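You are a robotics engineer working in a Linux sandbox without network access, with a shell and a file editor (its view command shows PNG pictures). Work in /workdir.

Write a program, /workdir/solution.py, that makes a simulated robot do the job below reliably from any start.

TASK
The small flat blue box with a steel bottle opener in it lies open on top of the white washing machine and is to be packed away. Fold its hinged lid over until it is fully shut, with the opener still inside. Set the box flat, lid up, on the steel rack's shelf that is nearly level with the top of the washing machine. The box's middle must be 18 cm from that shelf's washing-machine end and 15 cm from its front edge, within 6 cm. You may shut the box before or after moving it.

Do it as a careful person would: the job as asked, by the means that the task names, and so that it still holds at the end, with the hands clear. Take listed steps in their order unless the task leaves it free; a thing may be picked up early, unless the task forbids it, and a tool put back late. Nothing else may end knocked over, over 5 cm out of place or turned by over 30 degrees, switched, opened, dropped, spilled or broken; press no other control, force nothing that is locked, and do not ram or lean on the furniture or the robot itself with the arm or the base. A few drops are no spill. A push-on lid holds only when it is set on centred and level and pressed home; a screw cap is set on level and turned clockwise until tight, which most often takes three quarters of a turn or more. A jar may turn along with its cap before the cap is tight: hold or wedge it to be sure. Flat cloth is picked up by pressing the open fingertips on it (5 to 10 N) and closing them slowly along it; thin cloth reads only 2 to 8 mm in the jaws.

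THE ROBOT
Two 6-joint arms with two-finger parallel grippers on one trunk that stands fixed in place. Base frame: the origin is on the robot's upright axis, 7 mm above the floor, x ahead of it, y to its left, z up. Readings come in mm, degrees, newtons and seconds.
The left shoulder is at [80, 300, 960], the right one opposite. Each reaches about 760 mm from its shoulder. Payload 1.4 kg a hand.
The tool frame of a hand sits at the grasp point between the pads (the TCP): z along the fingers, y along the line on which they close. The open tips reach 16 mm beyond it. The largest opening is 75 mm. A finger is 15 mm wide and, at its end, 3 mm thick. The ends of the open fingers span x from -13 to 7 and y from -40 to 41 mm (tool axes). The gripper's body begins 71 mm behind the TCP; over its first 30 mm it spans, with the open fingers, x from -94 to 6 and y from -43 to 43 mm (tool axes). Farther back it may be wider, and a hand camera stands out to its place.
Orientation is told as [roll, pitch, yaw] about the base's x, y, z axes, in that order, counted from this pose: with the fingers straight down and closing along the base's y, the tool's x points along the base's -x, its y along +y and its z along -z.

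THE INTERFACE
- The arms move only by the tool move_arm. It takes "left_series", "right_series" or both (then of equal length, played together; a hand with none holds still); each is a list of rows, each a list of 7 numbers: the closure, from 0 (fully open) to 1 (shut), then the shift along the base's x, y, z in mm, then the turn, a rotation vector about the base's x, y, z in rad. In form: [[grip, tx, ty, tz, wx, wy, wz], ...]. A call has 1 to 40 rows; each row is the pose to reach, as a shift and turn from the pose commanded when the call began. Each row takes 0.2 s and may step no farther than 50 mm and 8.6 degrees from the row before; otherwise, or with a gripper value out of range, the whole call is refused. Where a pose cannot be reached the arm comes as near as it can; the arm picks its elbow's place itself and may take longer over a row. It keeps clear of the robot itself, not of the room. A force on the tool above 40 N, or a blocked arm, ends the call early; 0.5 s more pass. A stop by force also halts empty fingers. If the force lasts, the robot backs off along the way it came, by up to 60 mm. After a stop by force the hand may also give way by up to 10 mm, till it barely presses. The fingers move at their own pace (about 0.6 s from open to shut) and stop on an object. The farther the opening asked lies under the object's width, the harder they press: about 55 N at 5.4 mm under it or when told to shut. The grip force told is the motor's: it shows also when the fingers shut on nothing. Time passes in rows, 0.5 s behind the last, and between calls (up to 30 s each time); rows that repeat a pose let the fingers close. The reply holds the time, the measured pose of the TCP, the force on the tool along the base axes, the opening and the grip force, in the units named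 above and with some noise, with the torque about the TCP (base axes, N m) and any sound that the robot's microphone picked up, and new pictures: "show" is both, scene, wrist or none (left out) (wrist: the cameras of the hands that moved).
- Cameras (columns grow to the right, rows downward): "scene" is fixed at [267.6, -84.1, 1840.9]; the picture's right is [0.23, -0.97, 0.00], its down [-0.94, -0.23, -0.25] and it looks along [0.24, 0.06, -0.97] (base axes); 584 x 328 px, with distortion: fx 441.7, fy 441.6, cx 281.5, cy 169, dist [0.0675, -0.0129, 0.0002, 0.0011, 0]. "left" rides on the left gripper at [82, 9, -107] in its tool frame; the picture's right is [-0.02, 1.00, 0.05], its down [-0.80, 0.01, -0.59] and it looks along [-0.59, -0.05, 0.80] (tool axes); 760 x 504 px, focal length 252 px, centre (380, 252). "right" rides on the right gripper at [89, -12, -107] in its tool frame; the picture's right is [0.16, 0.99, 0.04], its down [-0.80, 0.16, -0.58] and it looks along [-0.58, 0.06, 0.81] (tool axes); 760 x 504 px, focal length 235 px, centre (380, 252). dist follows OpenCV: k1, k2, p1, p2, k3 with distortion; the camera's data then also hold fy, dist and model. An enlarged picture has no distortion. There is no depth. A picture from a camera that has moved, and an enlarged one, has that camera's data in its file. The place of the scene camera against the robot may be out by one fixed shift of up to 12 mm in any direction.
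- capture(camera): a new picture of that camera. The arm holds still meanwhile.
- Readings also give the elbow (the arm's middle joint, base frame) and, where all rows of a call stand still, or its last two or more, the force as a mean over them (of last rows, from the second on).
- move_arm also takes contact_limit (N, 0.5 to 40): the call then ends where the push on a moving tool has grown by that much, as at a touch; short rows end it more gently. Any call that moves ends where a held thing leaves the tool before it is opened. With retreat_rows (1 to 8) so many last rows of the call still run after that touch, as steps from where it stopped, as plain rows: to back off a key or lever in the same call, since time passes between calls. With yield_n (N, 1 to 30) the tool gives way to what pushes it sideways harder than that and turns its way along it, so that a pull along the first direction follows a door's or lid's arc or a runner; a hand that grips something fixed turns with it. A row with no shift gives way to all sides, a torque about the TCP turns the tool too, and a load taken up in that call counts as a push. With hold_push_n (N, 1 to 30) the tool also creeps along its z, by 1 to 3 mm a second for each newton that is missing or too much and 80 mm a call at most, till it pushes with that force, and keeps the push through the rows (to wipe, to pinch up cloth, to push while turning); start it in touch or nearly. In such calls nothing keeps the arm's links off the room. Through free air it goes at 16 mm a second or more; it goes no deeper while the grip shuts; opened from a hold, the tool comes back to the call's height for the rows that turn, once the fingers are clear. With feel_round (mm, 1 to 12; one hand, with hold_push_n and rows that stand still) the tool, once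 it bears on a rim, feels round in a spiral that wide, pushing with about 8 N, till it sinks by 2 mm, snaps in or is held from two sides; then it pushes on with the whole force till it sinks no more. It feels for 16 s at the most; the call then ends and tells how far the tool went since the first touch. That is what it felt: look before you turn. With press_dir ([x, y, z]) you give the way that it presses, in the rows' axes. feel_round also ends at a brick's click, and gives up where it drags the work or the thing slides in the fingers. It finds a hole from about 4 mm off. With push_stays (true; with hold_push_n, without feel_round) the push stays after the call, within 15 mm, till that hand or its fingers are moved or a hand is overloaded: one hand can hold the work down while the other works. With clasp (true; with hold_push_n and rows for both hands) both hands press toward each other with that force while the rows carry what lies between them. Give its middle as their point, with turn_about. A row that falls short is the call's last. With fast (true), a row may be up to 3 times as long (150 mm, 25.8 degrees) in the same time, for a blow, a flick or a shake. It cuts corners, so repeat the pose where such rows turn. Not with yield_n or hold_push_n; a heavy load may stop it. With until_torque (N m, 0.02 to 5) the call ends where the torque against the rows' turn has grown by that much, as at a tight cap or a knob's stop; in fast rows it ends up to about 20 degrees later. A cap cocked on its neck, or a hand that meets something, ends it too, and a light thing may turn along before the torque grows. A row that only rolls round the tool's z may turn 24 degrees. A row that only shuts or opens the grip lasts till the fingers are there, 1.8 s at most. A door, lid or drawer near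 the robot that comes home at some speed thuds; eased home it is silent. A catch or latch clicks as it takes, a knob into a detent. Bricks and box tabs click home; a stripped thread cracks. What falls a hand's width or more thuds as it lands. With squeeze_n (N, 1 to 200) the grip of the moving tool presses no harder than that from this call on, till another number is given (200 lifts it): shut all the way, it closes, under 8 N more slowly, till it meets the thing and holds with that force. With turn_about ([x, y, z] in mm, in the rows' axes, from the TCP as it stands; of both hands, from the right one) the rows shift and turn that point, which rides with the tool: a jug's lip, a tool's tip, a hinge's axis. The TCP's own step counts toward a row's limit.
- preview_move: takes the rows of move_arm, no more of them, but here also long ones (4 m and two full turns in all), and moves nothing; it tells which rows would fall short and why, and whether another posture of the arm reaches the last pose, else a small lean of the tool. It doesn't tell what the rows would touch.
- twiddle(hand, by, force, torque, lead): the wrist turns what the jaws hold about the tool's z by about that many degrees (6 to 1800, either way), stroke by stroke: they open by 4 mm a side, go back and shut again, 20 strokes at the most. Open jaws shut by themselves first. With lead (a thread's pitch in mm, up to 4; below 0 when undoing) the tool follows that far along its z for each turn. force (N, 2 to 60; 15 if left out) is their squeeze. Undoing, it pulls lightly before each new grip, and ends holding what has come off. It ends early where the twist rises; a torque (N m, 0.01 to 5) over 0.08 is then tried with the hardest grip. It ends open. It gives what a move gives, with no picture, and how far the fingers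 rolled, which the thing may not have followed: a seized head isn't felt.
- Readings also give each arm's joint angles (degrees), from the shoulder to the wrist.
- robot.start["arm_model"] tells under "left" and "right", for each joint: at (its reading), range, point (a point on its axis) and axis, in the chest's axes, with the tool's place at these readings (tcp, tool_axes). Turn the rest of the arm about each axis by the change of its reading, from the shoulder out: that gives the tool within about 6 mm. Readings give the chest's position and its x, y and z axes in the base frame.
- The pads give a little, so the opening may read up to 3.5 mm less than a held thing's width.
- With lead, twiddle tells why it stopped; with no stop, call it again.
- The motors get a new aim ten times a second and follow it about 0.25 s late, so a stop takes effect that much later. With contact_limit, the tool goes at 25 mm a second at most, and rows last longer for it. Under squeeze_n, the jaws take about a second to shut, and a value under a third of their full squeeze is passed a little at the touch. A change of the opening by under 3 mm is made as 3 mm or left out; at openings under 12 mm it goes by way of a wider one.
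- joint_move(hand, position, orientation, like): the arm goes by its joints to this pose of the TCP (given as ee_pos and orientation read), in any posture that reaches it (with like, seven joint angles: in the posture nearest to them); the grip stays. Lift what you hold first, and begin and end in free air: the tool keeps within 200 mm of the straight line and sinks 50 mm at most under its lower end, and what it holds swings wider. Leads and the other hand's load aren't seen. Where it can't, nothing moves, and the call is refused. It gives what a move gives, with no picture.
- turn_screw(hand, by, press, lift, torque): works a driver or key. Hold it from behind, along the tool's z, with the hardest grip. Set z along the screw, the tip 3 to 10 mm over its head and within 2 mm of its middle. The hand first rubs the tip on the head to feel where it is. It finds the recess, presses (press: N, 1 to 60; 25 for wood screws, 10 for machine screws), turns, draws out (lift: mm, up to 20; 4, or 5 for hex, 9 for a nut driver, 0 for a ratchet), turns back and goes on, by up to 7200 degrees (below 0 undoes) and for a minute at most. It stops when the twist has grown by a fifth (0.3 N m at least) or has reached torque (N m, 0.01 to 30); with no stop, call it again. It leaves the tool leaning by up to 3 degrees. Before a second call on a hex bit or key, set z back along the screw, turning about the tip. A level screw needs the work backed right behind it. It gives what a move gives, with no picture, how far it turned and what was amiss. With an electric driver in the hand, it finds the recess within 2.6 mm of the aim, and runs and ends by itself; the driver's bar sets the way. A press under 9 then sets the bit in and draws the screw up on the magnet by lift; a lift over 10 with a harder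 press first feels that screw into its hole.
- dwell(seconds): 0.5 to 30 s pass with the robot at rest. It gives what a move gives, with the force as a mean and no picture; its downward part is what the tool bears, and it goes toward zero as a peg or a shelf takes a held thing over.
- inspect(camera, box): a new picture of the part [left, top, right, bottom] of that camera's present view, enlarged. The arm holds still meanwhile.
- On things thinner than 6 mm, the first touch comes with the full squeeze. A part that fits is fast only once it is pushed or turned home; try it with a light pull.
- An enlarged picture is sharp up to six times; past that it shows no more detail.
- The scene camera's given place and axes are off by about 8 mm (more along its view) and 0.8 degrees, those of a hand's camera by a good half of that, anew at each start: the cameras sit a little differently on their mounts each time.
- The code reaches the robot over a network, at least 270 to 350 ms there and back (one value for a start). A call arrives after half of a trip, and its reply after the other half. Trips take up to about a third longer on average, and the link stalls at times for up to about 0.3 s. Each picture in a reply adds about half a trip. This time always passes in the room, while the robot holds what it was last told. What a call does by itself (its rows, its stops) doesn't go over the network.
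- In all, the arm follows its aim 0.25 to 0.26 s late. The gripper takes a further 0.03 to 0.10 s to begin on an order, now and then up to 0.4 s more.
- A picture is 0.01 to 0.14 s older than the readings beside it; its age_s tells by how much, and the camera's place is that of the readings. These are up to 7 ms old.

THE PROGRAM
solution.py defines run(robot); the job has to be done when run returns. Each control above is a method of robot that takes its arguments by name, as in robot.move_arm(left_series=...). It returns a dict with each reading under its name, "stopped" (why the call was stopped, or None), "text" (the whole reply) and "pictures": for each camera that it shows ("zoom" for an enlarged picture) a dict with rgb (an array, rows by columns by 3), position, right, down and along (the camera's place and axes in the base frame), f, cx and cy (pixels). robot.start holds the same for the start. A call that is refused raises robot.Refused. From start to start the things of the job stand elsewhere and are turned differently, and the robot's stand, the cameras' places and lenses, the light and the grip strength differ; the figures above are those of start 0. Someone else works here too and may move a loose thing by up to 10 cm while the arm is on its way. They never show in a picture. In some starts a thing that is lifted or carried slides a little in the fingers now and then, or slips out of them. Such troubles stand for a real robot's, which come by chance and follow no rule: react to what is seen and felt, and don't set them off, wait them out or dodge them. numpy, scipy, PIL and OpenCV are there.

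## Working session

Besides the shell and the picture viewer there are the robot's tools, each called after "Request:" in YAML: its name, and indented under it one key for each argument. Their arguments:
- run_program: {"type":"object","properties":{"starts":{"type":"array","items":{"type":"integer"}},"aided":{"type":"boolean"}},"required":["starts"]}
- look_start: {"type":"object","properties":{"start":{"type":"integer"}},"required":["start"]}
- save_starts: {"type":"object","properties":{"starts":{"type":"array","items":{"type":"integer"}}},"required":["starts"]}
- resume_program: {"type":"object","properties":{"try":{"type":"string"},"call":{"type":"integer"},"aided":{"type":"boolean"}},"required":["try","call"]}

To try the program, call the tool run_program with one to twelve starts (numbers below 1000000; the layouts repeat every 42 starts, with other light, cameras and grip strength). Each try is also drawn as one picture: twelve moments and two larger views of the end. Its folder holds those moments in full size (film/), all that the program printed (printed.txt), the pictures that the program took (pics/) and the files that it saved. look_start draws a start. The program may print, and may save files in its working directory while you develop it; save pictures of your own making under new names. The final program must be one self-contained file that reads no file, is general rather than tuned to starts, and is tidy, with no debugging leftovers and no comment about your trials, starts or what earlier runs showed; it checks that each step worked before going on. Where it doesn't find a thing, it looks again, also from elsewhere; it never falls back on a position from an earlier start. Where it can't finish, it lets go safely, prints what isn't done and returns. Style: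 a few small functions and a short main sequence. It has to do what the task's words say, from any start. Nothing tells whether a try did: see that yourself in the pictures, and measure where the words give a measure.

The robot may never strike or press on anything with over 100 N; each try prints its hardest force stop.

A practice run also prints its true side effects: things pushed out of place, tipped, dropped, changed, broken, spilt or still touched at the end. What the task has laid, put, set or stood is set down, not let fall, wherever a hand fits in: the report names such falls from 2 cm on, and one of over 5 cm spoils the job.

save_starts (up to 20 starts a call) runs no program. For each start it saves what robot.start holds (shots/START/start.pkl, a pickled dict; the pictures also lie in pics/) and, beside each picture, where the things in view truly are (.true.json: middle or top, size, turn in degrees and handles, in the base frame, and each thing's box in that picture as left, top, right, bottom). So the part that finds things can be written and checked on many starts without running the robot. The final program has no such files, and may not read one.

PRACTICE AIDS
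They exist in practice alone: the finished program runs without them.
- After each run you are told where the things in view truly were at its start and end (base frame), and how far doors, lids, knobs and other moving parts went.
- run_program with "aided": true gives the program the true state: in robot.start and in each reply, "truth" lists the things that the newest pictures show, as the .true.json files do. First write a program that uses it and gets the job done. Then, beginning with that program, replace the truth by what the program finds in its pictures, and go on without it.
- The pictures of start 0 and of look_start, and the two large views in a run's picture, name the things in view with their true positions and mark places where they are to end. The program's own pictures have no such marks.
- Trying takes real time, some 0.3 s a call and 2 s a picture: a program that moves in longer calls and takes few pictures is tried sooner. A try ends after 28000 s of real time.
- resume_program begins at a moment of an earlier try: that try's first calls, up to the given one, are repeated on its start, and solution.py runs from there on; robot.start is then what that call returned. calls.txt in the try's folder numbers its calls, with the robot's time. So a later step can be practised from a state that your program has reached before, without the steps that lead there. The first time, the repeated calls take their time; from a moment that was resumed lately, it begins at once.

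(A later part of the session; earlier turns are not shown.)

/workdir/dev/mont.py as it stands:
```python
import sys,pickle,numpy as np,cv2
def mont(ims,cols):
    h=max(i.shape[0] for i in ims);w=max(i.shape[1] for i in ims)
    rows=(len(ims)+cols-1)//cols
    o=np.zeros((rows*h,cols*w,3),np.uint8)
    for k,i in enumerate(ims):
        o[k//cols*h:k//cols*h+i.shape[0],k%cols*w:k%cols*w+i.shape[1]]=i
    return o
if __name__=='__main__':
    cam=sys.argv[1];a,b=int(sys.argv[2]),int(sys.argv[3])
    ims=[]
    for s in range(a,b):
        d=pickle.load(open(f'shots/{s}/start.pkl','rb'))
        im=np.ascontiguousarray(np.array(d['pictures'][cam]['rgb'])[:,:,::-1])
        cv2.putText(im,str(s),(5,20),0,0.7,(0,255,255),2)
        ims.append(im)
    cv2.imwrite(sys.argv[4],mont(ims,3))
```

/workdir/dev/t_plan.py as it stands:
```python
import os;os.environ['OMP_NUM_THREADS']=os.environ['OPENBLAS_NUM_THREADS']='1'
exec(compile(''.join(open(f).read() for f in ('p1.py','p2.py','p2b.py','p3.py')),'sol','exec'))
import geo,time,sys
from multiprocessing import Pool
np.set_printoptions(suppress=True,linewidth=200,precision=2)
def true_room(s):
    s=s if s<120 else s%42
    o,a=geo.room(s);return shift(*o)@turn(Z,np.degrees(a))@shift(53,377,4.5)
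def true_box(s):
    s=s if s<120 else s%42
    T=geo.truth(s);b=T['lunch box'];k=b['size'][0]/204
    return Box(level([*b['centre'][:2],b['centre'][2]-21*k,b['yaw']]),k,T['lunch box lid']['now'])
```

Request:
run_program:
  starts: [311,312,313,314,315,316,317,318,319,320,321,322]
  aided: true

```text
start 311: the program ran to its end; ended at 297 s after 78 calls; force stops 0; side effects: none; picture: runs/032_start311/film.png
truly, at the start (base frame, mm): lunch box middle [576.0, -271.0, 872.0], turned -148.0 degrees; lunch box lid middle [640.0, -371.0, 966.0], turned to 105.0 degrees (shut 0.0, open 105.0); washing machine program dial middle [358.0, -392.0, 775.0], turned to 0.0 degrees (shut 0.0, open 315.0); washing machine soap drawer middle [464.0, -219.0, 768.0], slid to 0.0 (shut 0.0, open 200.0); bottle opener middle [560.0, -246.0, 855.0], turned -148.0 degrees; washing machine power button middle [353.0, -547.0, 759.0], slid to -0.0 (shut 0.0, open 2.0); blue hot box upper catch middle [348.0, 138.0, 514.0], turned to -0.0 degrees (shut 0.0, open 90.0); glasses case middle [664.0, -626.0, 868.0], turned -74.0 degrees
truly, at the end (base frame, mm): lunch box middle [617.0, 105.0, 802.0], turned -40.0 degrees; lunch box lid middle [615.0, 103.0, 850.0], turned to -0.0 degrees (shut 0.0, open 105.0); washing machine power button middle [353.0, -547.0, 759.0], slid to -0.0 (shut 0.0, open 2.0); washing machine program dial middle [358.0, -392.0, 775.0], turned to 0.0 degrees (shut 0.0, open 315.0); washing machine start button middle [345.0, -652.0, 759.0], slid to -0.0 (shut 0.0, open 2.0)
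truly, parts that move: lunch box lid turns from 0 (shut) to 105 (open) degrees: 105 at the start, -0 to 105 on the way, -0 at the end; washing machine program dial turns from 0 (shut) to 315 (open) degrees: 0 at the start, 0 to 0 on the way, 0 at the end; washing machine soap drawer slides from 0 (shut) to 200 (open) mm: 0 at the start, 0 to 0 on the way, 0 at the end; washing machine power button slides from 0 (shut) to 2 (open) mm: -0 at the start, -0 to -0 on the way, -0 at the end; blue hot box upper catch turns from 0 (shut) to 90 (open) degrees: -0 at the start, -0 to -0 on the way, -0 at the end; washing machine start button slides from 0 (shut) to 2 (open) mm: -0 at the start, -0 to -0 on the way, -0 at the end
The box is packed away.

start 312: the program ran to its end; ended at 279 s after 66 calls; force stops 0; side effects: none; picture: runs/032_start312/film.png
truly, at the start (base frame, mm): lunch box middle [525.0, -149.0, 862.0], turned 90.0 degrees; lunch box lid middle [454.0, -149.0, 957.0], turned to 75.0 degrees (shut 0.0, open 105.0); washing machine program dial middle [430.0, -316.0, 768.0], turned to 0.0 degrees (shut 0.0, open 315.0); washing machine power button middle [447.0, -471.0, 752.0], slid to -0.0 (shut 0.0, open 2.0); bottle opener middle [555.0, -148.0, 847.0], turned 90.0 degrees; washing machine soap drawer middle [510.0, -131.0, 761.0], slid to 0.0 (shut 0.0, open 200.0); washing machine start button middle [454.0, -575.0, 752.0], slid to -0.0 (shut 0.0, open 2.0); blue hot box upper catch middle [345.0, 207.0, 506.0], turned to -0.0 degrees (shut 0.0, open 90.0)
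truly, at the end (base frame, mm): lunch box middle [580.0, 240.0, 792.0], turned 94.0 degrees; lunch box lid middle [583.0, 240.0, 835.0], turned to -0.0 degrees (shut 0.0, open 105.0)
truly, parts that move: lunch box lid turns from 0 (shut) to 105 (open) degrees: 75 at the start, -0 to 105 on the way, -0 at the end; washing machine program dial turns from 0 (shut) to 315 (open) degrees: 0 at the start, 0 to 0 on the way, 0 at the end; washing machine power button slides from 0 (shut) to 2 (open) mm: -0 at the start, -0 to -0 on the way, -0 at the end; washing machine soap drawer slides from 0 (shut) to 200 (open) mm: 0 at the start, 0 to 0 on the way, 0 at the end; washing machine start button slides from 0 (shut) to 2 (open) mm: -0 at the start, -0 to -0 on the way, -0 at the end; blue hot box upper catch turns from 0 (shut) to 90 (open) degrees: -0 at the start, -0 to -0 on the way, -0 at the end; tumble dryer water tank slides from 0 (shut) to 200 (open) mm: 0 at the start, 0 to 0 on the way, 0 at the end
The box is packed away.

start 313: the program ran to its end; ended at 280 s after 64 calls; force stops 0; side effects: none; picture: runs/032_start313/film.png
truly, at the start (base frame, mm): lunch box middle [578.0, -214.0, 868.0], turned 91.0 degrees; lunch box lid middle [508.0, -216.0, 963.0], turned to 75.0 degrees (shut 0.0, open 105.0); washing machine program dial middle [510.0, -347.0, 774.0], turned to 0.0 degrees (shut 0.0, open 315.0); bottle opener middle [608.0, -213.0, 854.0], turned 91.0 degrees; washing machine soap drawer middle [586.0, -159.0, 767.0], slid to 0.0 (shut 0.0, open 200.0); blue hot box upper catch middle [414.0, 174.0, 513.0], turned to -0.0 degrees (shut 0.0, open 90.0); washing machine start button middle [540.0, -605.0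, 758.0], slid to -0.0 (shut 0.0, open 2.0)
truly, at the end (base frame, mm): lunch box middle [687.0, 217.0, 798.0], turned 143.0 degrees; lunch box lid middle [688.0, 219.0, 841.0], turned to -0.0 degrees (shut 0.0, open 105.0)
truly, parts that move: lunch box lid turns from 0 (shut) to 105 (open) degrees: 75 at the start, -0 to 105 on the way, -0 at the end; washing machine program dial turns from 0 (shut) to 315 (open) degrees: 0 at the start, 0 to 0 on the way, 0 at the end; washing machine soap drawer slides from 0 (shut) to 200 (open) mm: 0 at the start, 0 to 0 on the way, 0 at the end; blue hot box upper catch turns from 0 (shut) to 90 (open) degrees: -0 at the start, -0 to -0 on the way, -0 at the end; washing machine start button slides from 0 (shut) to 2 (open) mm: -0 at the start, -0 to -0 on the way, -0 at the end; washing machine power button slides from 0 (shut) to 2 (open) mm: -0 at the start, -0 to -0 on the way, -0 at the end
The box is packed away.

start 314: the program ran to its end; ended at 315 s after 80 calls; force stops 0; side effects: none; picture: runs/032_start314/film.png
truly, at the start (base frame, mm): lunch box middle [462.0, -207.0, 872.0], turned -28.0 degrees; lunch box lid middle [519.0, -102.0, 966.0], turned to 105.0 degrees (shut 0.0, open 105.0); washing machine program dial middle [355.0, -310.0, 775.0], turned to 0.0 degrees (shut 0.0, open 315.0); bottle opener middle [448.0, -233.0, 855.0], turned -28.0 degrees; washing machine power button middle [374.0, -464.0, 759.0], slid to -0.0 (shut 0.0, open 2.0); washing machine soap drawer middle [434.0, -124.0, 768.0], slid to 0.0 (shut 0.0, open 200.0); washing machine start button middle [381.0, -569.0, 759.0], slid to -0.0 (shut 0.0, open 2.0); blue hot box upper catch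 middle [266.0, 212.0, 514.0], turned to -0.0 degrees (shut 0.0, open 90.0); washing machine door middle [364.0, -317.0, 441.0], turned to 0.0 degrees (shut 0.0, open 130.0)
truly, at the end (base frame, mm): lunch box middle [524.0, 234.0, 802.0], turned -26.0 degrees; lunch box lid middle [523.0, 232.0, 850.0], turned to -0.0 degrees (shut 0.0, open 105.0); washing machine start button middle [381.0, -569.0, 759.0], slid to -0.0 (shut 0.0, open 2.0); washing machine program dial middle [355.0, -310.0, 775.0], turned to 0.0 degrees (shut 0.0, open 315.0)
truly, parts that move: lunch box lid turns from 0 (shut) to 105 (open) degrees: 105 at the start, -0 to 105 on the way, -0 at the end; washing machine program dial turns from 0 (shut) to 315 (open) degrees: 0 at the start, 0 to 0 on the way, 0 at the end; washing machine power button slides from 0 (shut) to 2 (open) mm: -0 at the start, -0 to -0 on the way, -0 at the end; washing machine soap drawer slides from 0 (shut) to 200 (open) mm: 0 at the start, 0 to 0 on the way, 0 at the end; washing machine start button slides from 0 (shut) to 2 (open) mm: -0 at the start, -0 to -0 on the way, -0 at the end; blue hot box upper catch turns from 0 (shut) to 90 (open) degrees: -0 at the start, -0 to -0 on the way, -0 at the end; washing machine door turns from 0 (shut) to 130 (open) degrees: 0 at the start, 0 to 0 on the way, 0 at the end
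The box is packed away.

start 315: the program ran to its end; ended at 665 s after 150 calls; force stops 0; side effects: none; picture: runs/032_start315/film.png
truly, at the start (base frame, mm): lunch box middle [636.0, -180.0, 867.0], turned -37.0 degrees; hire rack lower shelf top [801.0, 956.0, 776.0], turned -94.0 degrees; lunch box lid middle [680.0, -122.0, 965.0], turned to 75.0 degrees (shut 0.0, open 105.0); washing machine program dial middle [389.0, -332.0, 772.0], turned to 0.0 degrees (shut 0.0, open 315.0); washing machine soap drawer middle [493.0, -159.0, 765.0], slid to 0.0 (shut 0.0, open 200.0); washing machine power button middle [385.0, -487.0, 756.0], slid to -0.0 (shut 0.0, open 2.0); bottle opener middle [619.0, -204.0, 852.0], turned -37.0 degrees; glasses case middle [608.0, -552.0, 865.0], turned -87.0 degrees; blue hot box upper catch middle [376.0, 198.0, 511.0], turned to -0.0 degrees (shut 0.0, open 90.0); washing machine door middle [396.0, -340.0, 438.0], turned to 0.0 degrees (shut 0.0, open 130.0)
truly, at the end (base frame, mm): lunch box middle [628.0, 164.0, 797.0], turned -32.0 degrees; lunch box lid middle [627.0, 163.0, 845.0], turned to 2.6 degrees (shut 0.0, open 105.0); washing machine soap drawer middle [493.0, -159.0, 765.0], slid to 0.0 (shut 0.0, open 200.0); washing machine power button middle [385.0, -487.0, 756.0], slid to -0.0 (shut 0.0, open 2.0); washing machine start button middle [377.0, -592.0, 756.0], slid to -0.0 (shut 0.0, open 2.0); washing machine program dial middle [389.0, -332.0, 772.0], turned to 0.0 degrees (shut 0.0, open 315.0)
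truly, parts that move: lunch box lid turns from 0 (shut) to 105 (open) degrees: 75 at the start, 2.6 to 105 on the way, 2.6 at the end; washing machine program dial turns from 0 (shut) to 315 (open) degrees: 0 at the start, 0 to 0 on the way, 0 at the end; washing machine soap drawer slides from 0 (shut) to 200 (open) mm: 0 at the start, 0 to 0 on the way, 0 at the end; washing machine power button slides from 0 (shut) to 2 (open) mm: -0 at the start, -0 to -0 on the way, -0 at the end; blue hot box upper catch turns from 0 (shut) to 90 (open) degrees: -0 at the start, -0 to -0 on the way, -0 at the end; washing machine door turns from 0 (shut) to 130 (open) degrees: 0 at the start, 0 to 0 on the way, 0 at the end; red hot box upper catch turns from 0 (shut) to 90 (open) degrees: -0 at the start, -0 to -0 on the way, -0 at the end; washing machine start button slides from 0 (shut) to 2 (open) mm: -0 at the start, -0 to -0 on the way, -0 at the end
Looking again: the box has moved.
Looking again: the box has moved.
Looking again: the box has moved.
Looking again: the box has moved.

start 316: the program ran to its end; ended at 339 s after 77 calls; force stops 0; side effects: none; picture: runs/032_start316/film.png
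truly, at the start (base frame, mm): lunch box middle [623.0, -61.0, 864.0], turned -50.0 degrees; lunch box lid middle [682.0, -11.0, 968.0], turned to 75.1 degrees (shut 0.0, open 105.0); washing machine power button middle [453.0, -342.0, 752.0], slid to -0.0 (shut 0.0, open 2.0); washing machine program dial middle [443.0, -187.0, 768.0], turned to 0.0 degrees (shut 0.0, open 315.0); washing machine start button middle [454.0, -447.0, 752.0], slid to -0.0 (shut 0.0, open 2.0); bottle opener middle [600.0, -81.0, 847.0], turned -50.0 degrees; washing machine soap drawer middle [533.0, -6.0, 761.0], slid to 0.0 (shut 0.0, open 200.0); blue hot box upper catch middle [385.0, 339.0, 506.0], turned to -0.0 degrees (shut 0.0, open 90.0); tumble dryer water tank middle [511.0, -663.0, 760.0], slid to 0.0 (shut 0.0, open 200.0)
truly, at the end (base frame, mm): lunch box middle [646.0, 353.0, 794.0], turned -13.0 degrees; hire rack lower shelf top [743.0, 1131.0, 771.0], turned -89.0 degrees; lunch box lid middle [645.0, 351.0, 841.0], turned to -0.0 degrees (shut 0.0, open 105.0)
truly, parts that move: lunch box lid turns from 0 (shut) to 105 (open) degrees: 75.1 at the start, -0 to 105 on the way, -0 at the end; washing machine power button slides from 0 (shut) to 2 (open) mm: -0 at the start, -0 to -0 on the way, -0 at the end; washing machine program dial turns from 0 (shut) to 315 (open) degrees: 0 at the start, 0 to 0 on the way, 0 at the end; washing machine start button slides from 0 (shut) to 2 (open) mm: -0 at the start, -0 to -0 on the way, -0 at the end; washing machine soap drawer slides from 0 (shut) to 200 (open) mm: 0 at the start, 0 to 0 on the way, 0 at the end; blue hot box upper catch turns from 0 (shut) to 90 (open) degrees: -0 at the start, -0 to -0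 on the way, -0 at the end; tumble dryer water tank slides from 0 (shut) to 200 (open) mm: 0 at the start, 0 to 0 on the way, 0 at the end
Looking again: the box has moved.
The box is packed away.

start 317: the program ran to its end; ended at 320 s after 84 calls; force stops 0; side effects: none; picture: runs/032_start317/film.png
truly, at the start (base frame, mm): lunch box middle [595.0, -195.0, 868.0], turned 87.0 degrees; lunch box lid middle [520.0, -192.0, 969.0], turned to 75.0 degrees (shut 0.0, open 105.0); washing machine program dial middle [451.0, -306.0, 773.0], turned to 0.0 degrees (shut 0.0, open 315.0); washing machine soap drawer middle [522.0, -117.0, 766.0], slid to 0.0 (shut 0.0, open 200.0); bottle opener middle [625.0, -196.0, 852.0], turned 87.0 degrees; washing machine start button middle [487.0, -564.0, 757.0], slid to -0.0 (shut 0.0, open 2.0); blue hot box upper catch middle [342.0, 212.0, 511.0], turned to -0.0 degrees (shut 0.0, open 90.0)
truly, at the end (base frame, mm): lunch box middle [592.0, 254.0, 798.0], turned 97.0 degrees; lunch box lid middle [594.0, 254.0, 844.0], turned to -0.0 degrees (shut 0.0, open 105.0)
truly, parts that move: lunch box lid turns from 0 (shut) to 105 (open) degrees: 75 at the start, -0 to 105 on the way, -0 at the end; washing machine program dial turns from 0 (shut) to 315 (open) degrees: 0 at the start, 0 to 0 on the way, 0 at the end; washing machine soap drawer slides from 0 (shut) to 200 (open) mm: 0 at the start, 0 to 0 on the way, 0 at the end; washing machine start button slides from 0 (shut) to 2 (open) mm: -0 at the start, -0 to -0 on the way, -0 at the end; blue hot box upper catch turns from 0 (shut) to 90 (open) degrees: -0 at the start, -0 to -0 on the way, -0 at the end
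The box is packed away.

start 318: the program ran to its end; ended at 273 s after 60 calls; force stops 0; side effects: none; picture: runs/032_start318/film.png
truly, at the start (base frame, mm): lunch box middle [497.0, -284.0, 878.0], turned 9.0 degrees; hire rack lower shelf top [778.0, 849.0, 785.0], turned -95.0 degrees; lunch box lid middle [478.0, -166.0, 972.0], turned to 105.0 degrees (shut 0.0, open 105.0); washing machine program dial middle [355.0, -435.0, 781.0], turned to 0.0 degrees (shut 0.0, open 315.0); bottle opener middle [502.0, -313.0, 861.0], turned 9.0 degrees; washing machine soap drawer middle [461.0, -263.0, 774.0], slid to 0.0 (shut 0.0, open 200.0); washing machine power button middle [350.0, -590.0, 765.0], slid to -0.0 (shut 0.0, open 2.0); blue hot box upper catch middle [346.0, 94.0, 520.0], turned to -0.0 degrees (shut 0.0, open 90.0)
truly, at the end (base frame, mm): lunch box middle [591.0, 71.0, 808.0], turned -33.0 degrees; lunch box lid middle [589.0, 69.0, 856.0], turned to -0.0 degrees (shut 0.0, open 105.0); washing machine program dial middle [355.0, -435.0, 781.0], turned to 0.0 degrees (shut 0.0, open 315.0); washing machine power button middle [350.0, -590.0, 765.0], slid to -0.0 (shut 0.0, open 2.0); washing machine start button middle [342.0, -695.0, 765.0], slid to -0.0 (shut 0.0, open 2.0)
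truly, parts that move: lunch box lid turns from 0 (shut) to 105 (open) degrees: 105 at the start, -0 to 105 on the way, -0 at the end; washing machine program dial turns from 0 (shut) to 315 (open) degrees: 0 at the start, 0 to 0 on the way, 0 at the end; washing machine soap drawer slides from 0 (shut) to 200 (open) mm: 0 at the start, 0 to 0 on the way, 0 at the end; washing machine power button slides from 0 (shut) to 2 (open) mm: -0 at the start, -0 to -0 on the way, -0 at the end; blue hot box upper catch turns from 0 (shut) to 90 (open) degrees: -0 at the start, -0 to -0 on the way, -0 at the end; washing machine door turns from 0 (shut) to 130 (open) degrees: 0 at the start, 0 to 0 on the way, 0 at the end; washing machine start button slides from 0 (shut) to 2 (open) mm: -0 at the start, -0 to -0 on the way, -0 at the end
The box is packed away.

start 319: the program ran to its end; ended at 271 s after 60 calls; force stops 0; side effects: none; picture: runs/032_start319/film.png
truly, at the start (base frame, mm): lunch box middle [499.0, -181.0, 871.0], turned 144.0 degrees; lunch box lid middle [456.0, -240.0, 970.0], turned to 75.0 degrees (shut 0.0, open 105.0); washing machine program dial middle [399.0, -333.0, 776.0], turned to 0.0 degrees (shut 0.0, open 315.0); washing machine power button middle [421.0, -487.0, 760.0], slid to -0.0 (shut 0.0, open 2.0); washing machine soap drawer middle [475.0, -145.0, 769.0], slid to 0.0 (shut 0.0, open 200.0); bottle opener middle [517.0, -156.0, 855.0], turned 144.0 degrees; washing machine start button middle [430.0, -591.0, 760.0], slid to -0.0 (shut 0.0, open 2.0); blue hot box upper catch middle [301.0, 188.0, 514.0], turned to -0.0 degrees (shut 0.0, open 90.0)
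truly, at the end (base frame, mm): lunch box middle [554.0, 227.0, 801.0], turned 146.0 degrees; lunch box lid middle [556.0, 229.0, 846.0], turned to -0.0 degrees (shut 0.0, open 105.0)
truly, parts that move: lunch box lid turns from 0 (shut) to 105 (open) degrees: 75 at the start, -0 to 105 on the way, -0 at the end; washing machine program dial turns from 0 (shut) to 315 (open) degrees: 0 at the start, 0 to 0 on the way, 0 at the end; washing machine power button slides from 0 (shut) to 2 (open) mm: -0 at the start, -0 to -0 on the way, -0 at the end; washing machine soap drawer slides from 0 (shut) to 200 (open) mm: 0 at the start, 0 to 0 on the way, 0 at the end; washing machine start button slides from 0 (shut) to 2 (open) mm: -0 at the start, -0 to -0 on the way, -0 at the end; blue hot box upper catch turns from 0 (shut) to 90 (open) degrees: -0 at the start, -0 to -0 on the way, -0 at the end
The box is packed away.

start 320: the program ran to its end; ended at 260 s after 58 calls; force stops 0; side effects: none; picture: runs/032_start320/film.png
truly, at the start (base frame, mm): lunch box middle [606.0, -106.0, 878.0], turned 126.0 degrees; lunch box lid middle [546.0, -149.0, 979.0], turned to 75.0 degrees (shut 0.0, open 105.0); washing machine program dial middle [464.0, -276.0, 783.0], turned to 0.0 degrees (shut 0.0, open 315.0); washing machine power button middle [463.0, -431.0, 767.0], slid to -0.0 (shut 0.0, open 2.0); washing machine start button middle [456.0, -536.0, 767.0], slid to -0.0 (shut 0.0, open 2.0); washing machine soap drawer middle [566.0, -101.0, 776.0], slid to 0.0 (shut 0.0, open 200.0); bottle opener middle [630.0, -88.0, 863.0], turned 126.0 degrees; blue hot box upper catch middle [442.0, 254.0, 522.0], turned to -0.0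 degrees (shut 0.0, open 90.0); washing machine door middle [471.0, -283.0, 449.0], turned to 0.0 degrees (shut 0.0, open 130.0)
truly, at the end (base frame, mm): lunch box middle [690.0, 256.0, 808.0], turned 153.0 degrees; lunch box lid middle [691.0, 259.0, 854.0], turned to -0.0 degrees (shut 0.0, open 105.0)
truly, parts that move: lunch box lid turns from 0 (shut) to 105 (open) degrees: 75 at the start, -0 to 105 on the way, -0 at the end; washing machine program dial turns from 0 (shut) to 315 (open) degrees: 0 at the start, 0 to 0 on the way, 0 at the end; washing machine power button slides from 0 (shut) to 2 (open) mm: -0 at the start, -0 to -0 on the way, -0 at the end; washing machine start button slides from 0 (shut) to 2 (open) mm: -0 at the start, -0 to -0 on the way, -0 at the end; washing machine soap drawer slides from 0 (shut) to 200 (open) mm: 0 at the start, 0 to 0 on the way, 0 at the end; blue hot box upper catch turns from 0 (shut) to 90 (open) degrees: -0 at the start, -0 to -0 on the way, -0 at the end; washing machine door turns from 0 (shut) to 130 (open) degrees: 0 at the start, 0 to 0 on the way, 0 at the end; tumble dryer water tank slides from 0 (shut) to 200 (open) mm: 0 at the start, 0 to 0 on the way, 0 at the end
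The box is packed away.

start 321: the program ran to its end; ended at 285 s after 65 calls; force stops 0; side effects: none; picture: runs/032_start321/film.png
truly, at the start (base frame, mm): lunch box middle [581.0, -119.0, 865.0], turned 116.0 degrees; lunch box lid middle [510.0, -152.0, 970.0], turned to 75.1 degrees (shut 0.0, open 105.0); washing machine program dial middle [452.0, -303.0, 768.0], turned to 0.0 degrees (shut 0.0, open 315.0); washing machine power button middle [478.0, -456.0, 752.0], slid to -0.0 (shut 0.0, open 2.0); washing machine soap drawer middle [523.0, -114.0, 761.0], slid to 0.0 (shut 0.0, open 200.0); bottle opener middle [607.0, -105.0, 848.0], turned 116.0 degrees; washing machine start button middle [489.0, -561.0, 752.0], slid to -0.0 (shut 0.0, open 2.0); blue hot box upper catch middle [341.0, 215.0, 507.0], turned to -0.0 degrees (shut 0.0, open 90.0)
truly, at the end (base frame, mm): lunch box middle [609.0, 252.0, 795.0], turned 140.0 degrees; lunch box lid middle [611.0, 254.0, 843.0], turned to -0.0 degrees (shut 0.0, open 105.0)
truly, parts that move: lunch box lid turns from 0 (shut) to 105 (open) degrees: 75.1 at the start, -0 to 105 on the way, -0 at the end; washing machine program dial turns from 0 (shut) to 315 (open) degrees: 0 at the start, 0 to 0 on the way, 0 at the end; washing machine power button slides from 0 (shut) to 2 (open) mm: -0 at the start, -0 to -0 on the way, -0 at the end; washing machine soap drawer slides from 0 (shut) to 200 (open) mm: 0 at the start, 0 to 0 on the way, 0 at the end; washing machine start button slides from 0 (shut) to 2 (open) mm: -0 at the start, -0 to -0 on the way, -0 at the end; blue hot box upper catch turns from 0 (shut) to 90 (open) degrees: -0 at the start,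 -0 to -0 on the way, -0 at the end
The box is packed away.

start 322: the program ran to its end; ended at 601 s after 135 calls; force stops 0; side effects: none; picture: runs/032_start322/film.png
truly, at the start (base frame, mm): lunch box middle [566.0, -128.0, 875.0], turned 20.0 degrees; lunch box lid middle [540.0, -60.0, 974.0], turned to 75.0 degrees (shut 0.0, open 105.0); washing machine program dial middle [458.0, -295.0, 780.0], turned to 0.0 degrees (shut 0.0, open 315.0); washing machine power button middle [484.0, -448.0, 764.0], slid to -0.0 (shut 0.0, open 2.0); bottle opener middle [577.0, -156.0, 859.0], turned 20.0 degrees; washing machine soap drawer middle [528.0, -105.0, 773.0], slid to 0.0 (shut 0.0, open 200.0); washing machine start button middle [496.0, -552.0, 764.0], slid to -0.0 (shut 0.0, open 2.0); glasses case middle [752.0, -406.0, 874.0], turned -104.0 degrees; blue hot box upper catch middle [344.0, 223.0, 518.0], turned to -0.0 degrees (shut 0.0, open 90.0); washing machine door middle [466.0, -301.0, 445.0], turned to 0.0 degrees (shut 0.0, open 130.0)
truly, at the end (base frame, mm): lunch box middle [605.0, 252.0, 805.0], turned 37.0 degrees; lunch box lid middle [538.0, 340.0, 892.0], turned to 105.0 degrees (shut 0.0, open 105.0); washing machine soap drawer middle [528.0, -105.0, 773.0], slid to 0.0 (shut 0.0, open 200.0); washing machine program dial middle [458.0, -295.0, 780.0], turned to 0.0 degrees (shut 0.0, open 315.0); bottle opener middle [621.0, 227.0, 789.0], turned 35.0 degrees
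truly, parts that move: lunch box lid turns from 0 (shut) to 105 (open) degrees: 75 at the start, 75 to 105 on the way, 105 at the end; washing machine program dial turns from 0 (shut) to 315 (open) degrees: 0 at the start, 0 to 0 on the way, 0 at the end; washing machine power button slides from 0 (shut) to 2 (open) mm: -0 at the start, -0 to -0 on the way, -0 at the end; washing machine soap drawer slides from 0 (shut) to 200 (open) mm: 0 at the start, 0 to 0 on the way, 0 at the end; washing machine start button slides from 0 (shut) to 2 (open) mm: -0 at the start, -0 to -0 on the way, -0 at the end; blue hot box upper catch turns from 0 (shut) to 90 (open) degrees: -0 at the start, -0 to -0 on the way, -0 at the end; washing machine door turns from 0 (shut) to 130 (open) degrees: 0 at the start, 0 to 0 on the way, 0 at the end; tumble dryer water tank slides from 0 (shut) to 200 (open) mm: 0 at the start, 0 to 0 on the way, 0 at the end
Looking again: the box is not to be found.
Looking again: the box is not to be found.
Looking again: the box is not to be found.
Looking again: the box is not to be found.
```

```bash
cd /workdir/dev; python rep.py 032; for s in 315 322 316; do echo == $s; grep -v '^  ' ../runs/032_start$s/log.txt | ./lg | tail -n +16 | cut -c1-120| head -42; done
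```

```text
311 roomerr [ 1.1 -4.2 -2.4 -1.1] end [156. 139.  -1. -35.] -0.0 legs ['rwall', 'rwall'] min match 0.6
312 roomerr [-14.7   5.5   4.8  -0.3] end [121. 169.  -1.  90.] -0.0 legs ['llid'] min match 0.54
313 roomerr [ 8.1  6.4 -2.6  0.1] end [160. 170.  -1. 138.] -0.0 legs ['llid'] min match 0.57
314 roomerr [ 0.8 -1.2 -6.9 -0.2] end [142. 154.  -1. -30.] -0.0 legs ['rwall', 'llid'] min match 0.71
   tilt 18 0 5
315 roomerr [ -1.3 -11.2  -4.9  -0. ] end [138. 136.  -1. -28.] 2.6 legs ['rwall', 'llid', 'lwall'] min match 0.48
316 roomerr [-2.   3.5  4.5  0.3] end [145. 161.  -1. -14.] -0.0 legs ['lwall'] min match 0.49
   tilt 37 6 0
317 roomerr [ 3.6 -2.8 -7.5  0.7] end [137. 165.  -1.  91.] -0.0 legs ['rlid', 'llid'] min match 0.62
318 roomerr [-3.6 -9.7 -2.8  0. ] end [130. 147.  -1. -28.] -0.0 legs ['rwall'] min match 0.69
319 roomerr [-3.   0.5  1.2 -0.8] end [139. 167.  -1. 141.] -0.0 legs ['llid'] min match 0.6
320 roomerr [ 0.5 -2.8 -4.7  0.1] end [132. 167.  -1. 156.] -0.0 legs ['llid'] min match 0.67
321 roomerr [-0.6 -6.  -2.7 -0.5] end [155. 157.  -0. 134.] -0.0 legs ['llid'] min match 0.43
322 roomerr [ 5.3 -4.  -6.2 -0.6] end [147. 149.  -1.  30.] 105.0 legs ['rlid', 'llid'] min match 0.72
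   tilt 18 0 5
   tilt 21 3 8
   at release 26 [  3.   1. -13.  -3.] tilt 8
== 315
35 close [208 -149 71 -44] size 1.014 lid 105 match 0.99 stray 0.00 ERR [5 5 -2 0] 0 t 0
STEP move_box
LEG left lid [-70 -35 57] 2.18 [150 150 0 -30] q [-17 63 51 -24 30 -15]
40 close [211 -158 70 -47 ] size 1.013 lid 105 match 0.88 stray 0.00 ERR [7 -2 -4 -2] 0 t 0
43 close [210 -159 68 -47] size 1.013 lid 106 match 0.92 stray 0.00 ERR [6 -3 -5 -2] 0 t 0
47 gripped ERR [42 -3 -14 5] 0 t 7 
51 lifted ERR [46 -15 -19 2] 0 t 6 [-0 0 -2 ]
53 over ERR [46 5 -12 6] 0 t 7 [0 -2 -7]
54 down ERR [52 1 -13 6] 0 t 6 [-4 -1 -5]
58 close [106 145 -1 -40] size 1.014 lid 105 match 0.83 stray 0.00 ERR [8 -2 -5 -2] 0 t 0
SETBACK the box has moved
STEP find_box
62 scene lead 0.03 [92 152 1 -37] size 1.189 lid 84 match 0.41 stray 0.00 ERR [-5 6 -2 0] -20 t 0
67 afar lead 0.02 [117 182 -0 -128] size 1.291 lid 79 match 0.25 stray 0.00 ERR [21 33 -4 -90 ] -26 t 0
69 afar lead 0.05 [118 180 -0 -128] size 1.288 lid 79 match 0.27 stray 0.00 ERR [21 31 -4 -89] -26 t 0
75 afar lead 0.44 [103 144 0 -39] size 1.025 lid 104 match 0.60 stray 0.00 ERR [4 -3 -3 -0] -1 t 0
STEP move_box
LEG left wall [-55 -64 28] 1.80 [150 150 0 -30] q [-14 31 118 -13 15 25]
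82 close [100 143 -0 -40] size 1.025 lid 104 match 0.81 stray 0.00 ERR [1 -3 -4 -1] -0 t 0
85 close [99 144 -1 -41 ] size 1.025 lid 105 match 0.79 stray 0.00 ERR [0 -2 -5 -2] 0 t 0
88 gripped ERR [1 -2 -5 -2] 0 t 0 
91 lifted ERR [4 -1 1 -4] 0 t 2 [-3 0 -2]
93 over ERR [13 -1 2 -2] 0 t 3 [-7 2 -1]
94 down ERR [11 2 -5 -2] 0 t 1 [-5 0 2]
98 close [141 146 -0 -29] size 1.025 lid 104 match 0.77 stray 0.00 ERR [2 -0 -5 -2 ] -0 t 0
102 scene lead 0.25 [137 136 0 -28] size 1.021 lid 104 match 0.69 stray 0.00 ERR [-2 -10 -4 -0] -1 t 0
107 afar lead 0.37 [141 143 -1 -28] size 1.030 lid 96 match 0.74 stray 0.00 ERR [2 -3 -5 -0] -8 t 0
STEP fold_lid
110 close [140 143 -1 -29] size 1.030 lid 102 match 0.92 stray 0.00 ERR [1 -3 -5 -1] -3 t 0
115 close [135 145 -1 -29] size 1.030 lid 3 match 0.69 stray 0.00 ERR [-3 -1 -5 -1] 0 t 0
STEP press_lid
118 close [134 150 0 -28] size 1.030 lid 105 match 0.92 stray 0.00 ERR [-3 4 -3 -1 ] 102 t 0
SETBACK the box has moved
STEP find_box
122 scene lead 0.06 [138 137 0 -28] size 1.024 lid 4 match 0.76 stray 0.00 ERR [-1 -9 -4 -0] 1 t 0
125 afar lead 0.05 [140 142 -1 -28] size 1.028 lid 4 match 0.73 stray 0.00 ERR [1 -4 -5 -1 ] 0 t 0
127 afar lead 0.07 [142 145 -2 -28] size 1.032 lid 3 match 0.76 stray 0.00 ERR [3 -1 -6 -1] 0 t 0
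STEP press_lid
129 close [143 150 0 -29] size 1.032 lid 75 match 1.00 stray 0.00 ERR [4 3 -3 -1] 72 t 0
SETBACK the box has moved
STEP find_box
133 scene lead 0.14 [137 137 0 -28] size 1.018 lid 6 match 0.85 stray 0.00 ERR [-1 -9 -4 -0] 3 t 0
== 322
STEP move_box
LEG left lid [0 -42 57] 1.48 [150 150 0 30] q [-1 19 99 26 -14 -45]
42 close [136 124 -2 37] size 1.031 lid 105 match 0.75 stray 0.00 ERR [3 -0 -7 -0] -0 t 0
45 close [133 123 -2 37] size 1.031 lid 105 match 0.73 stray 0.00 ERR [0 -1 -8 -0] -0 t 0
48 gripped ERR [0 -0 -8 -0] -0 t 0 
51 lifted ERR [-4 -3 0 -3] 0 t 1 [-3 -0 -1 ]
53 over ERR [8 -8 6 -2] 0 t 2 [-11 -0 -3]
54 down ERR [10 -4 -5 -0] 0 t 0 [-9 1 3]
58 close [140 147 -0 29] size 1.031 lid 105 match 0.72 stray 0.00 ERR [0 -7 -6 -1] 0 t 0
61 scene lead 0.47 [148 151 0 30] size 1.034 lid 105 match 0.94 stray 0.00 ERR [8 -2 -5 -0] 0 t 0
66 afar lead 0.04 [102 145 2 31] size 1.314 lid 80 match 0.38 stray 0.01 ERR [-37 -13 -3 0] -25 t 0
68 afar lead 0.02 [96 146 0 31] size 1.310 lid 80 match 0.39 stray 0.01 ERR [-42 -13 -4 0] -24 t 0
70 afar lead 0.04 [96 145 1 31] size 1.309 lid 80 match 0.38 stray 0.01 ERR [-42 -14 -3 0] -24 t 0
SETBACK the box is not to be found
STEP find_box
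82 scene lead 0.49 [148 151 0 30] size 1.034 lid 105 match 0.95 stray 0.00 ERR [8 -2 -5 -0] 0 t 0
85 afar lead 0.04 [102 146 2 31] size 1.313 lid 80 match 0.37 stray 0.01 ERR [-36 -13 -3 0] -25 t 0
87 afar lead 0.05 [102 146 2 31] size 1.313 lid 80 match 0.37 stray 0.01 ERR [-36 -13 -3 0] -25 t 0
89 afar lead 0.02 [96 145 1 31] size 1.309 lid 80 match 0.38 stray 0.01 ERR [-42 -14 -4 0] -24 t 0
SETBACK the box is not to be found
STEP look_all_round
103 scene lead 0.51 [148 152 0 30] size 1.034 lid 105 match 0.94 stray 0.00 ERR [5 3 -6 -0] 0 t 0
106 afar lead 0.03 [153 173 3 30] size 1.317 lid 76 match 0.40 stray 0.00 ERR [8 25 -3 0] -29 t 0
108 afar lead 0.04 [103 144 2 31] size 1.314 lid 80 match 0.38 stray 0.01 ERR [-38 -9 -4 0] -25 t 0
110 afar lead 0.04 [103 144 2 31] size 1.315 lid 80 match 0.37 stray 0.01 ERR [-38 -9 -4 0] -25 t 0
SETBACK the box is not to be found
STEP find_box
121 scene lead 0.47 [148 152 0 30] size 1.034 lid 105 match 0.94 stray 0.00 ERR [5 3 -6 -0] 0 t 0
124 afar lead 0.03 [153 174 2 30] size 1.316 lid 76 match 0.41 stray 0.00 ERR [8 25 -4 0] -28 t 0
126 afar lead 0.09 [103 144 2 31] size 1.314 lid 80 match 0.39 stray 0.01 ERR [-38 -9 -4 0] -25 t 0
128 afar lead 0.03 [152 174 3 30] size 1.314 lid 77 match 0.41 stray 0.00 ERR [7 25 -3 0] -28 t 0
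SETBACK the box is not to be found
== 316
41 close [152 161 -0 -12] size 1.077 lid 104 match 0.64 stray 0.00 ERR [3 4 5 1] -1 t 0
45 scene lead 0.04 [150 123 2 -101 ] size 1.316 lid 3 match 0.63 stray 0.00 ERR [3 -33 7 -87] -102 t 0
49 afar lead 0.18 [144 154 1 -13] size 1.058 lid 104 match 0.53 stray 0.00 ERR [-3 -2 7 0] -1 t 0
51 afar lead 0.22 [145 154 1 -13] size 1.057 lid 105 match 0.57 stray 0.00 ERR [-2 -2 7 0] -0 t 0
STEP fold_lid
53 close [144 159 1 -14] size 1.057 lid 106 match 0.87 stray 0.00 ERR [-4 2 6 -0] 0 t 0
58 close [140 164 0 -14] size 1.057 lid 3 match 0.66 stray 0.00 ERR [-7 8 5 -0] 0 t 0
STEP press_lid
61 close [150 158 -0 -13] size 1.057 lid 3 match 0.92 stray 0.00 ERR [2 2 5 0] -0 t 0
force 12
68 close [153 158 2 -13] size 1.057 lid 75 match 0.98 stray 0.00 ERR [5 2 7 0] 75 t 0
SETBACK the box has moved
STEP find_box
72 scene lead 0.04 [143 162 0 -14 ] size 1.086 lid 1 match 0.67 stray 0.00 ERR [-4 5 6 -0] 0 t 0
74 afar lead 0.07 [147 159 0 -14 ] size 1.085 lid 1 match 0.67 stray 0.00 ERR [-0 3 6 -0 ] 0 t 0
76 afar lead 0.19 [151 165 -0 -14 ] size 1.093 lid -2 match 0.74 stray 0.00 ERR [3 9 5 -0] -1 t 0
```

```bash
cd /workdir/dev && cat t_mask.py; cat looks.py; ls ../runs/032_start322/pics | head -40 | tr '\n' ' '
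```

```text
from looks import *
from mont import mont
ims=[]
for name in sys.argv[1:]:
    run=name.split(':')[0];l=[l for l in looks('/workdir/runs/'+run) if l['name'].startswith(name) or name.endswith('#%d'%(l['n']+1))][0];p=l['pic']
    im=p['rgb'][...,::-1].copy();o=Outline(p,true_room(l['s']))
    S=fit_box([o],l['box'],[10,10,3,3,.002,2])
    for P in p['fingers']+list(replace(S.box,pose=S.error@S.box.pose).points(*SHELLS)):
        P=P[(P-p['position'])@p['along']>15]
        cv2.polylines(im,[cv2.convexHull(np.int32(project(p,P)))],True,(0,255,0),1)
    for u in o.pixels: cv2.circle(im,tuple(u.astype(int)),1,(0,0,255),-1)
    cv2.putText(im,f'{name} {S.match:.2f}',(3,20),0,.7,(0,255,255))
    x0=int(np.clip(o.pixels[:,0].mean()-250,0,260));ims.append(im[:300,x0:x0+500])
cv2.imwrite('m1.png',mont(ims,3))
# hand pictures of aided runs with joints and true box
from rep import *
import json
def looks(d):
    s=int(d.split('start')[1]);L=load(d);out=[]
    def pic(f):
        p={k:np.array(v) if isinstance(v,list) else v for k,v in json.load(open(f[:-4]+'.json')).items()};p['rgb']=cv2.imread(f)[...,::-1].copy();return p
    st=geo.start(s%42) if s>=120 else geo.start(s)
    for side in SIDES:
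        F=sorted(glob.glob(f'{d}/pics/*_{side}.png'));q0=joints_of(side,st)
        mount=apply(inv(tool_pose(side,q0)),pic(F[0])['position'])[0]
        M=[l for l in L if l[1]==side and l[5]]
        if not M: continue
        P=np.array([apply(tool_pose(side,l[3]),mount)[0] for l in M])
        for f in F[1:]:
            p=pic(f);i=norm(P-p['position'],axis=1).argmin()
            out.append(dict(name=d.split('/')[-1]+':'+f.split('/')[-1][:-4],s=s,side=side,pic=shot({'pictures':{side:p},side+'_gripper_width':M[i][4],side+'_joint angles':np.insert(M[i][3]*np.where([1,0,0,0,1,1],-SIDES[side],1)+[0,0,0,0,90,0],2,0)},side),q=M[i][3],opening=M[i][4],box=Box(**M[i][5]),n=M[i][0]))
    return out
000_left.json 000_left.png 000_right.json 000_right.png 000_scene.json 000_scene.png 005_scene.json 005_scene.png 006_zoom.json 006_zoom.png 012_right.json 012_right.png 018_right.json 018_right.png 020_right.json 020_right.png 028_right.json 028_right.png 033_right.json 033_right.png 039_right.json 039_right.png 045_scene.json 045_scene.png 046_zoom.json 046_zoom.png 052_left.json 052_left.png 057_left.json 057_left.png 061_left.json 061_left.png 068_left.json 068_left.png 070_left.json 070_left.png 076_left.json 076_left.png 078_scene.json 078_scene.png 
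```

```bash
cd /workdir/dev && sed -i 's/ims.append(im\[:300,x0:x0+500\])/ims.append(im[:360,x0:x0+500])/' t_mask.py; python t_mask.py '032_start322:#66' '032_start315:#67' '032_start315:#118' '032_start315:#129' '032_start316:#68' '032_start316:#49'
```

```text
(no output)
```

View /workdir/dev/m1.png

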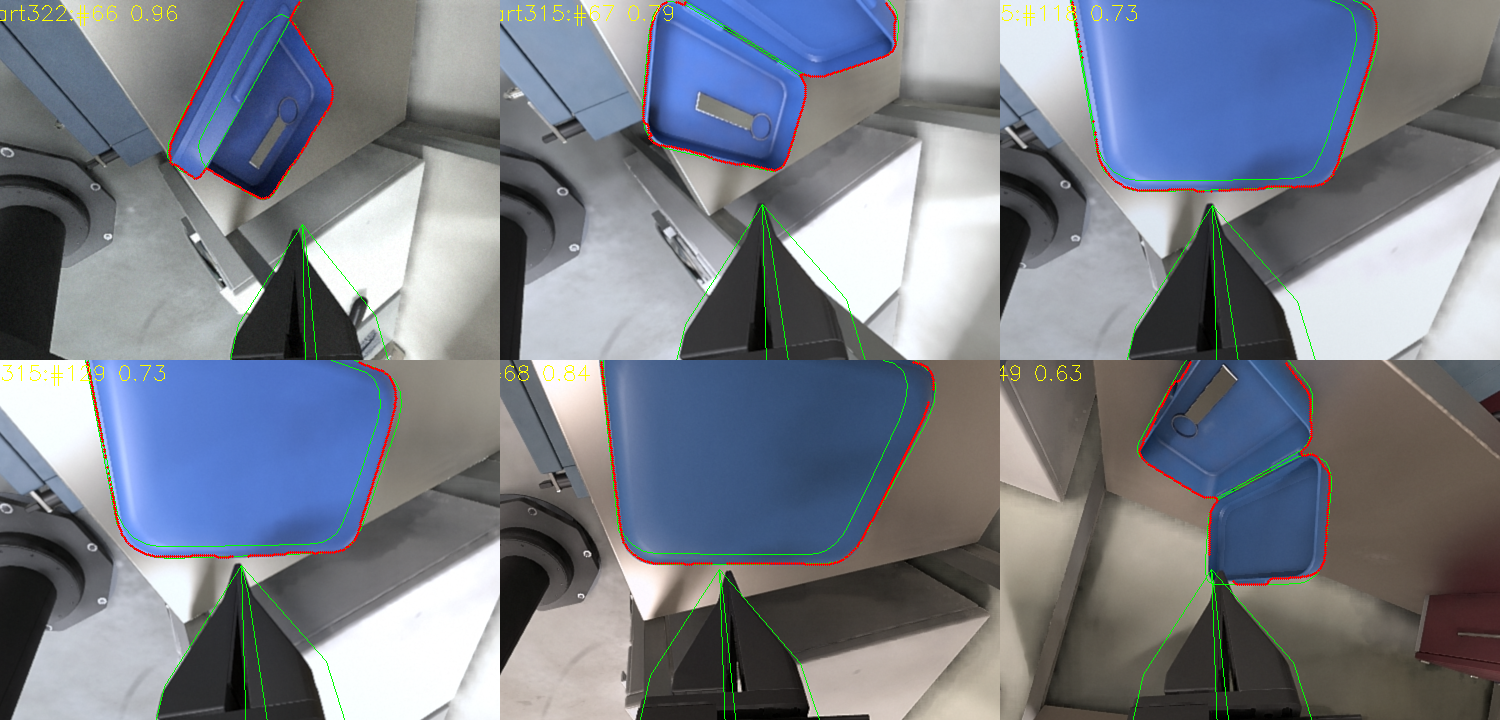

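```bash
cd /workdir/dev && cat t_track3.py; echo ------; cat t_search.py; cat t_plan.py
```

```text
import pickle,numpy as np
np.set_printoptions(suppress=True,linewidth=200,precision=2)
R=pickle.load(open('track.pkl','rb'));A=np.array([r[1] for r in R])
print('near local',np.percentile(A[:,0,0,:6],[0,2,50,98,100],axis=0))
for nm,col,acc,mar,low in (('now',2,.75,.1,.38),('m2',2,.75,.3,.38),('m4',3,.85,.15,.6),('m4',3,.8,.2,.6),('m6',4,.9,.1,.65),('m6',4,.85,.15,.65),('none4',3,0,9,.6),('none4',3,0,9,.7),('none6',4,0,9,.75)):
  o=[]
  for k in (0,1):
    S,M=A[:,k,0],A[:,k,1];s=S[:,col]-S[:,5];m=M[:,col]-M[:,5]
    F=np.where(((s<=acc)&(m>s+mar))[:,None],M,S);go=(F[:,col]-F[:,5]>low)&(F[:,6]>0)
    o.append(f"setback {(~go).sum()} go-bad {(go&(F[:,0]>12)).sum()} far-est {(F[:,1]>35).sum()}")
  print(nm,acc,mar,low,'| near:',o[0],'| moved:',o[1])
print()
for low in (.3,.38,.45):
 for st in (.02,.04,.08):
  o=[]
  for k in (0,1):
    S,M=A[:,k,0],A[:,k,1];ok=lambda F:(F[:,2]>low)&(F[:,5]<st)
    F=np.where((~(ok(S)&(S[:,6]>0))&(M[:,2]-M[:,5]>S[:,2]-S[:,5]))[:,None],M,S);go=ok(F)&(F[:,6]>0)
    o.append(f"setback {(~go).sum()} go-bad {(go&(F[:,0]>12)).sum()} far-est {(F[:,1]>35).sum()}")
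  print(low,st,'| near:',o[0],'| moved:',o[1])
print([(r[0],r[1][0,0,:3]) for r in R if r[1][0,0,0]>9 or r[1][0,0,5]>.01])
------
from looks import *
def zooms(d):
    s=int(d.split('start')[1]);out=[]
    for f in sorted(glob.glob(f'{d}/pics/*zoom*.png'))[:1]:
        p={k:np.array(v) if isinstance(v,list) else v for k,v in json.load(open(f[:-4]+'.json')).items()};p['rgb']=cv2.imread(f)[...,::-1].copy()
        out.append(dict(name=d.split('/')[-1]+':zoom',s=s,pic=shot({'pictures':{'zoom':p}},'zoom'),box=true_box(s)))
    return out
def one(l):
    room=true_room(l['s']);b=l['box']
    try:o=Outline(l['pic'],room)
    except Setback: return l['name'],None
    t=time.time();S,lead=search_box([o],room,b if b.lid<50 else None)
    d=place_of(inv(b.pose)@S.box.pose)
    return l['name'],np.r_[d,100*(S.box.size-b.size),S.box.lid-b.lid,S.match,S.stray,lead,time.time()-t]
if __name__=='__main__':
    D=[d for a in ('015','016','017') for d in sorted(glob.glob(f'/workdir/runs/{a}_*'))]
    sets={}
    if 'h' in sys.argv[1]:
        Ls=[l for d in D[6:] for l in looks(d)]
        sets['hand']=[l for l in Ls if box_distance(tool_pose(l['side'],l['q'])[None,:3,3],l['box'])[0]>110]
    if 'z' in sys.argv[1]: sets['zoom']=[l for d in D for l in zooms(d)]
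    if 's' in sys.argv[1]: sets['scene']=[dict(name=s,s=s,pic=shot(geo.start(s),'scene'),box=true_box(s)) for s in range(84)]
    for k,Ls in sets.items():
        R=Pool(2).map(one,Ls);print(k,len(R),'none',[r[0] for r in R if r[1] is None]);R=[r for r in R if r[1] is not None]
        A=np.array([r[1] for r in R]);bad=(norm(A[:,:2],axis=1)>40)|(abs(A[:,3])>10)|(abs(A[:,5])>10)
        print(np.percentile(A[~bad],[0,5,50,95,100],axis=0))
        for r,b in zip(R,bad):
            if b: print(*r)
import os;os.environ['OMP_NUM_THREADS']=os.environ['OPENBLAS_NUM_THREADS']='1'
exec(compile(''.join(open(f).read() for f in ('p1.py','p2.py','p2b.py','p3.py')),'sol','exec'))
import geo,time,sys
from multiprocessing import Pool
np.set_printoptions(suppress=True,linewidth=200,precision=2)
def true_room(s):
    s=s if s<120 else s%42
    o,a=geo.room(s);return shift(*o)@turn(Z,np.degrees(a))@shift(53,377,4.5)
def true_box(s):
    s=s if s<120 else s%42
    T=geo.truth(s);b=T['lunch box'];k=b['size'][0]/204
    return Box(level([*b['centre'][:2],b['centre'][2]-21*k,b['yaw']]),k,T['lunch box lid']['now'])
```

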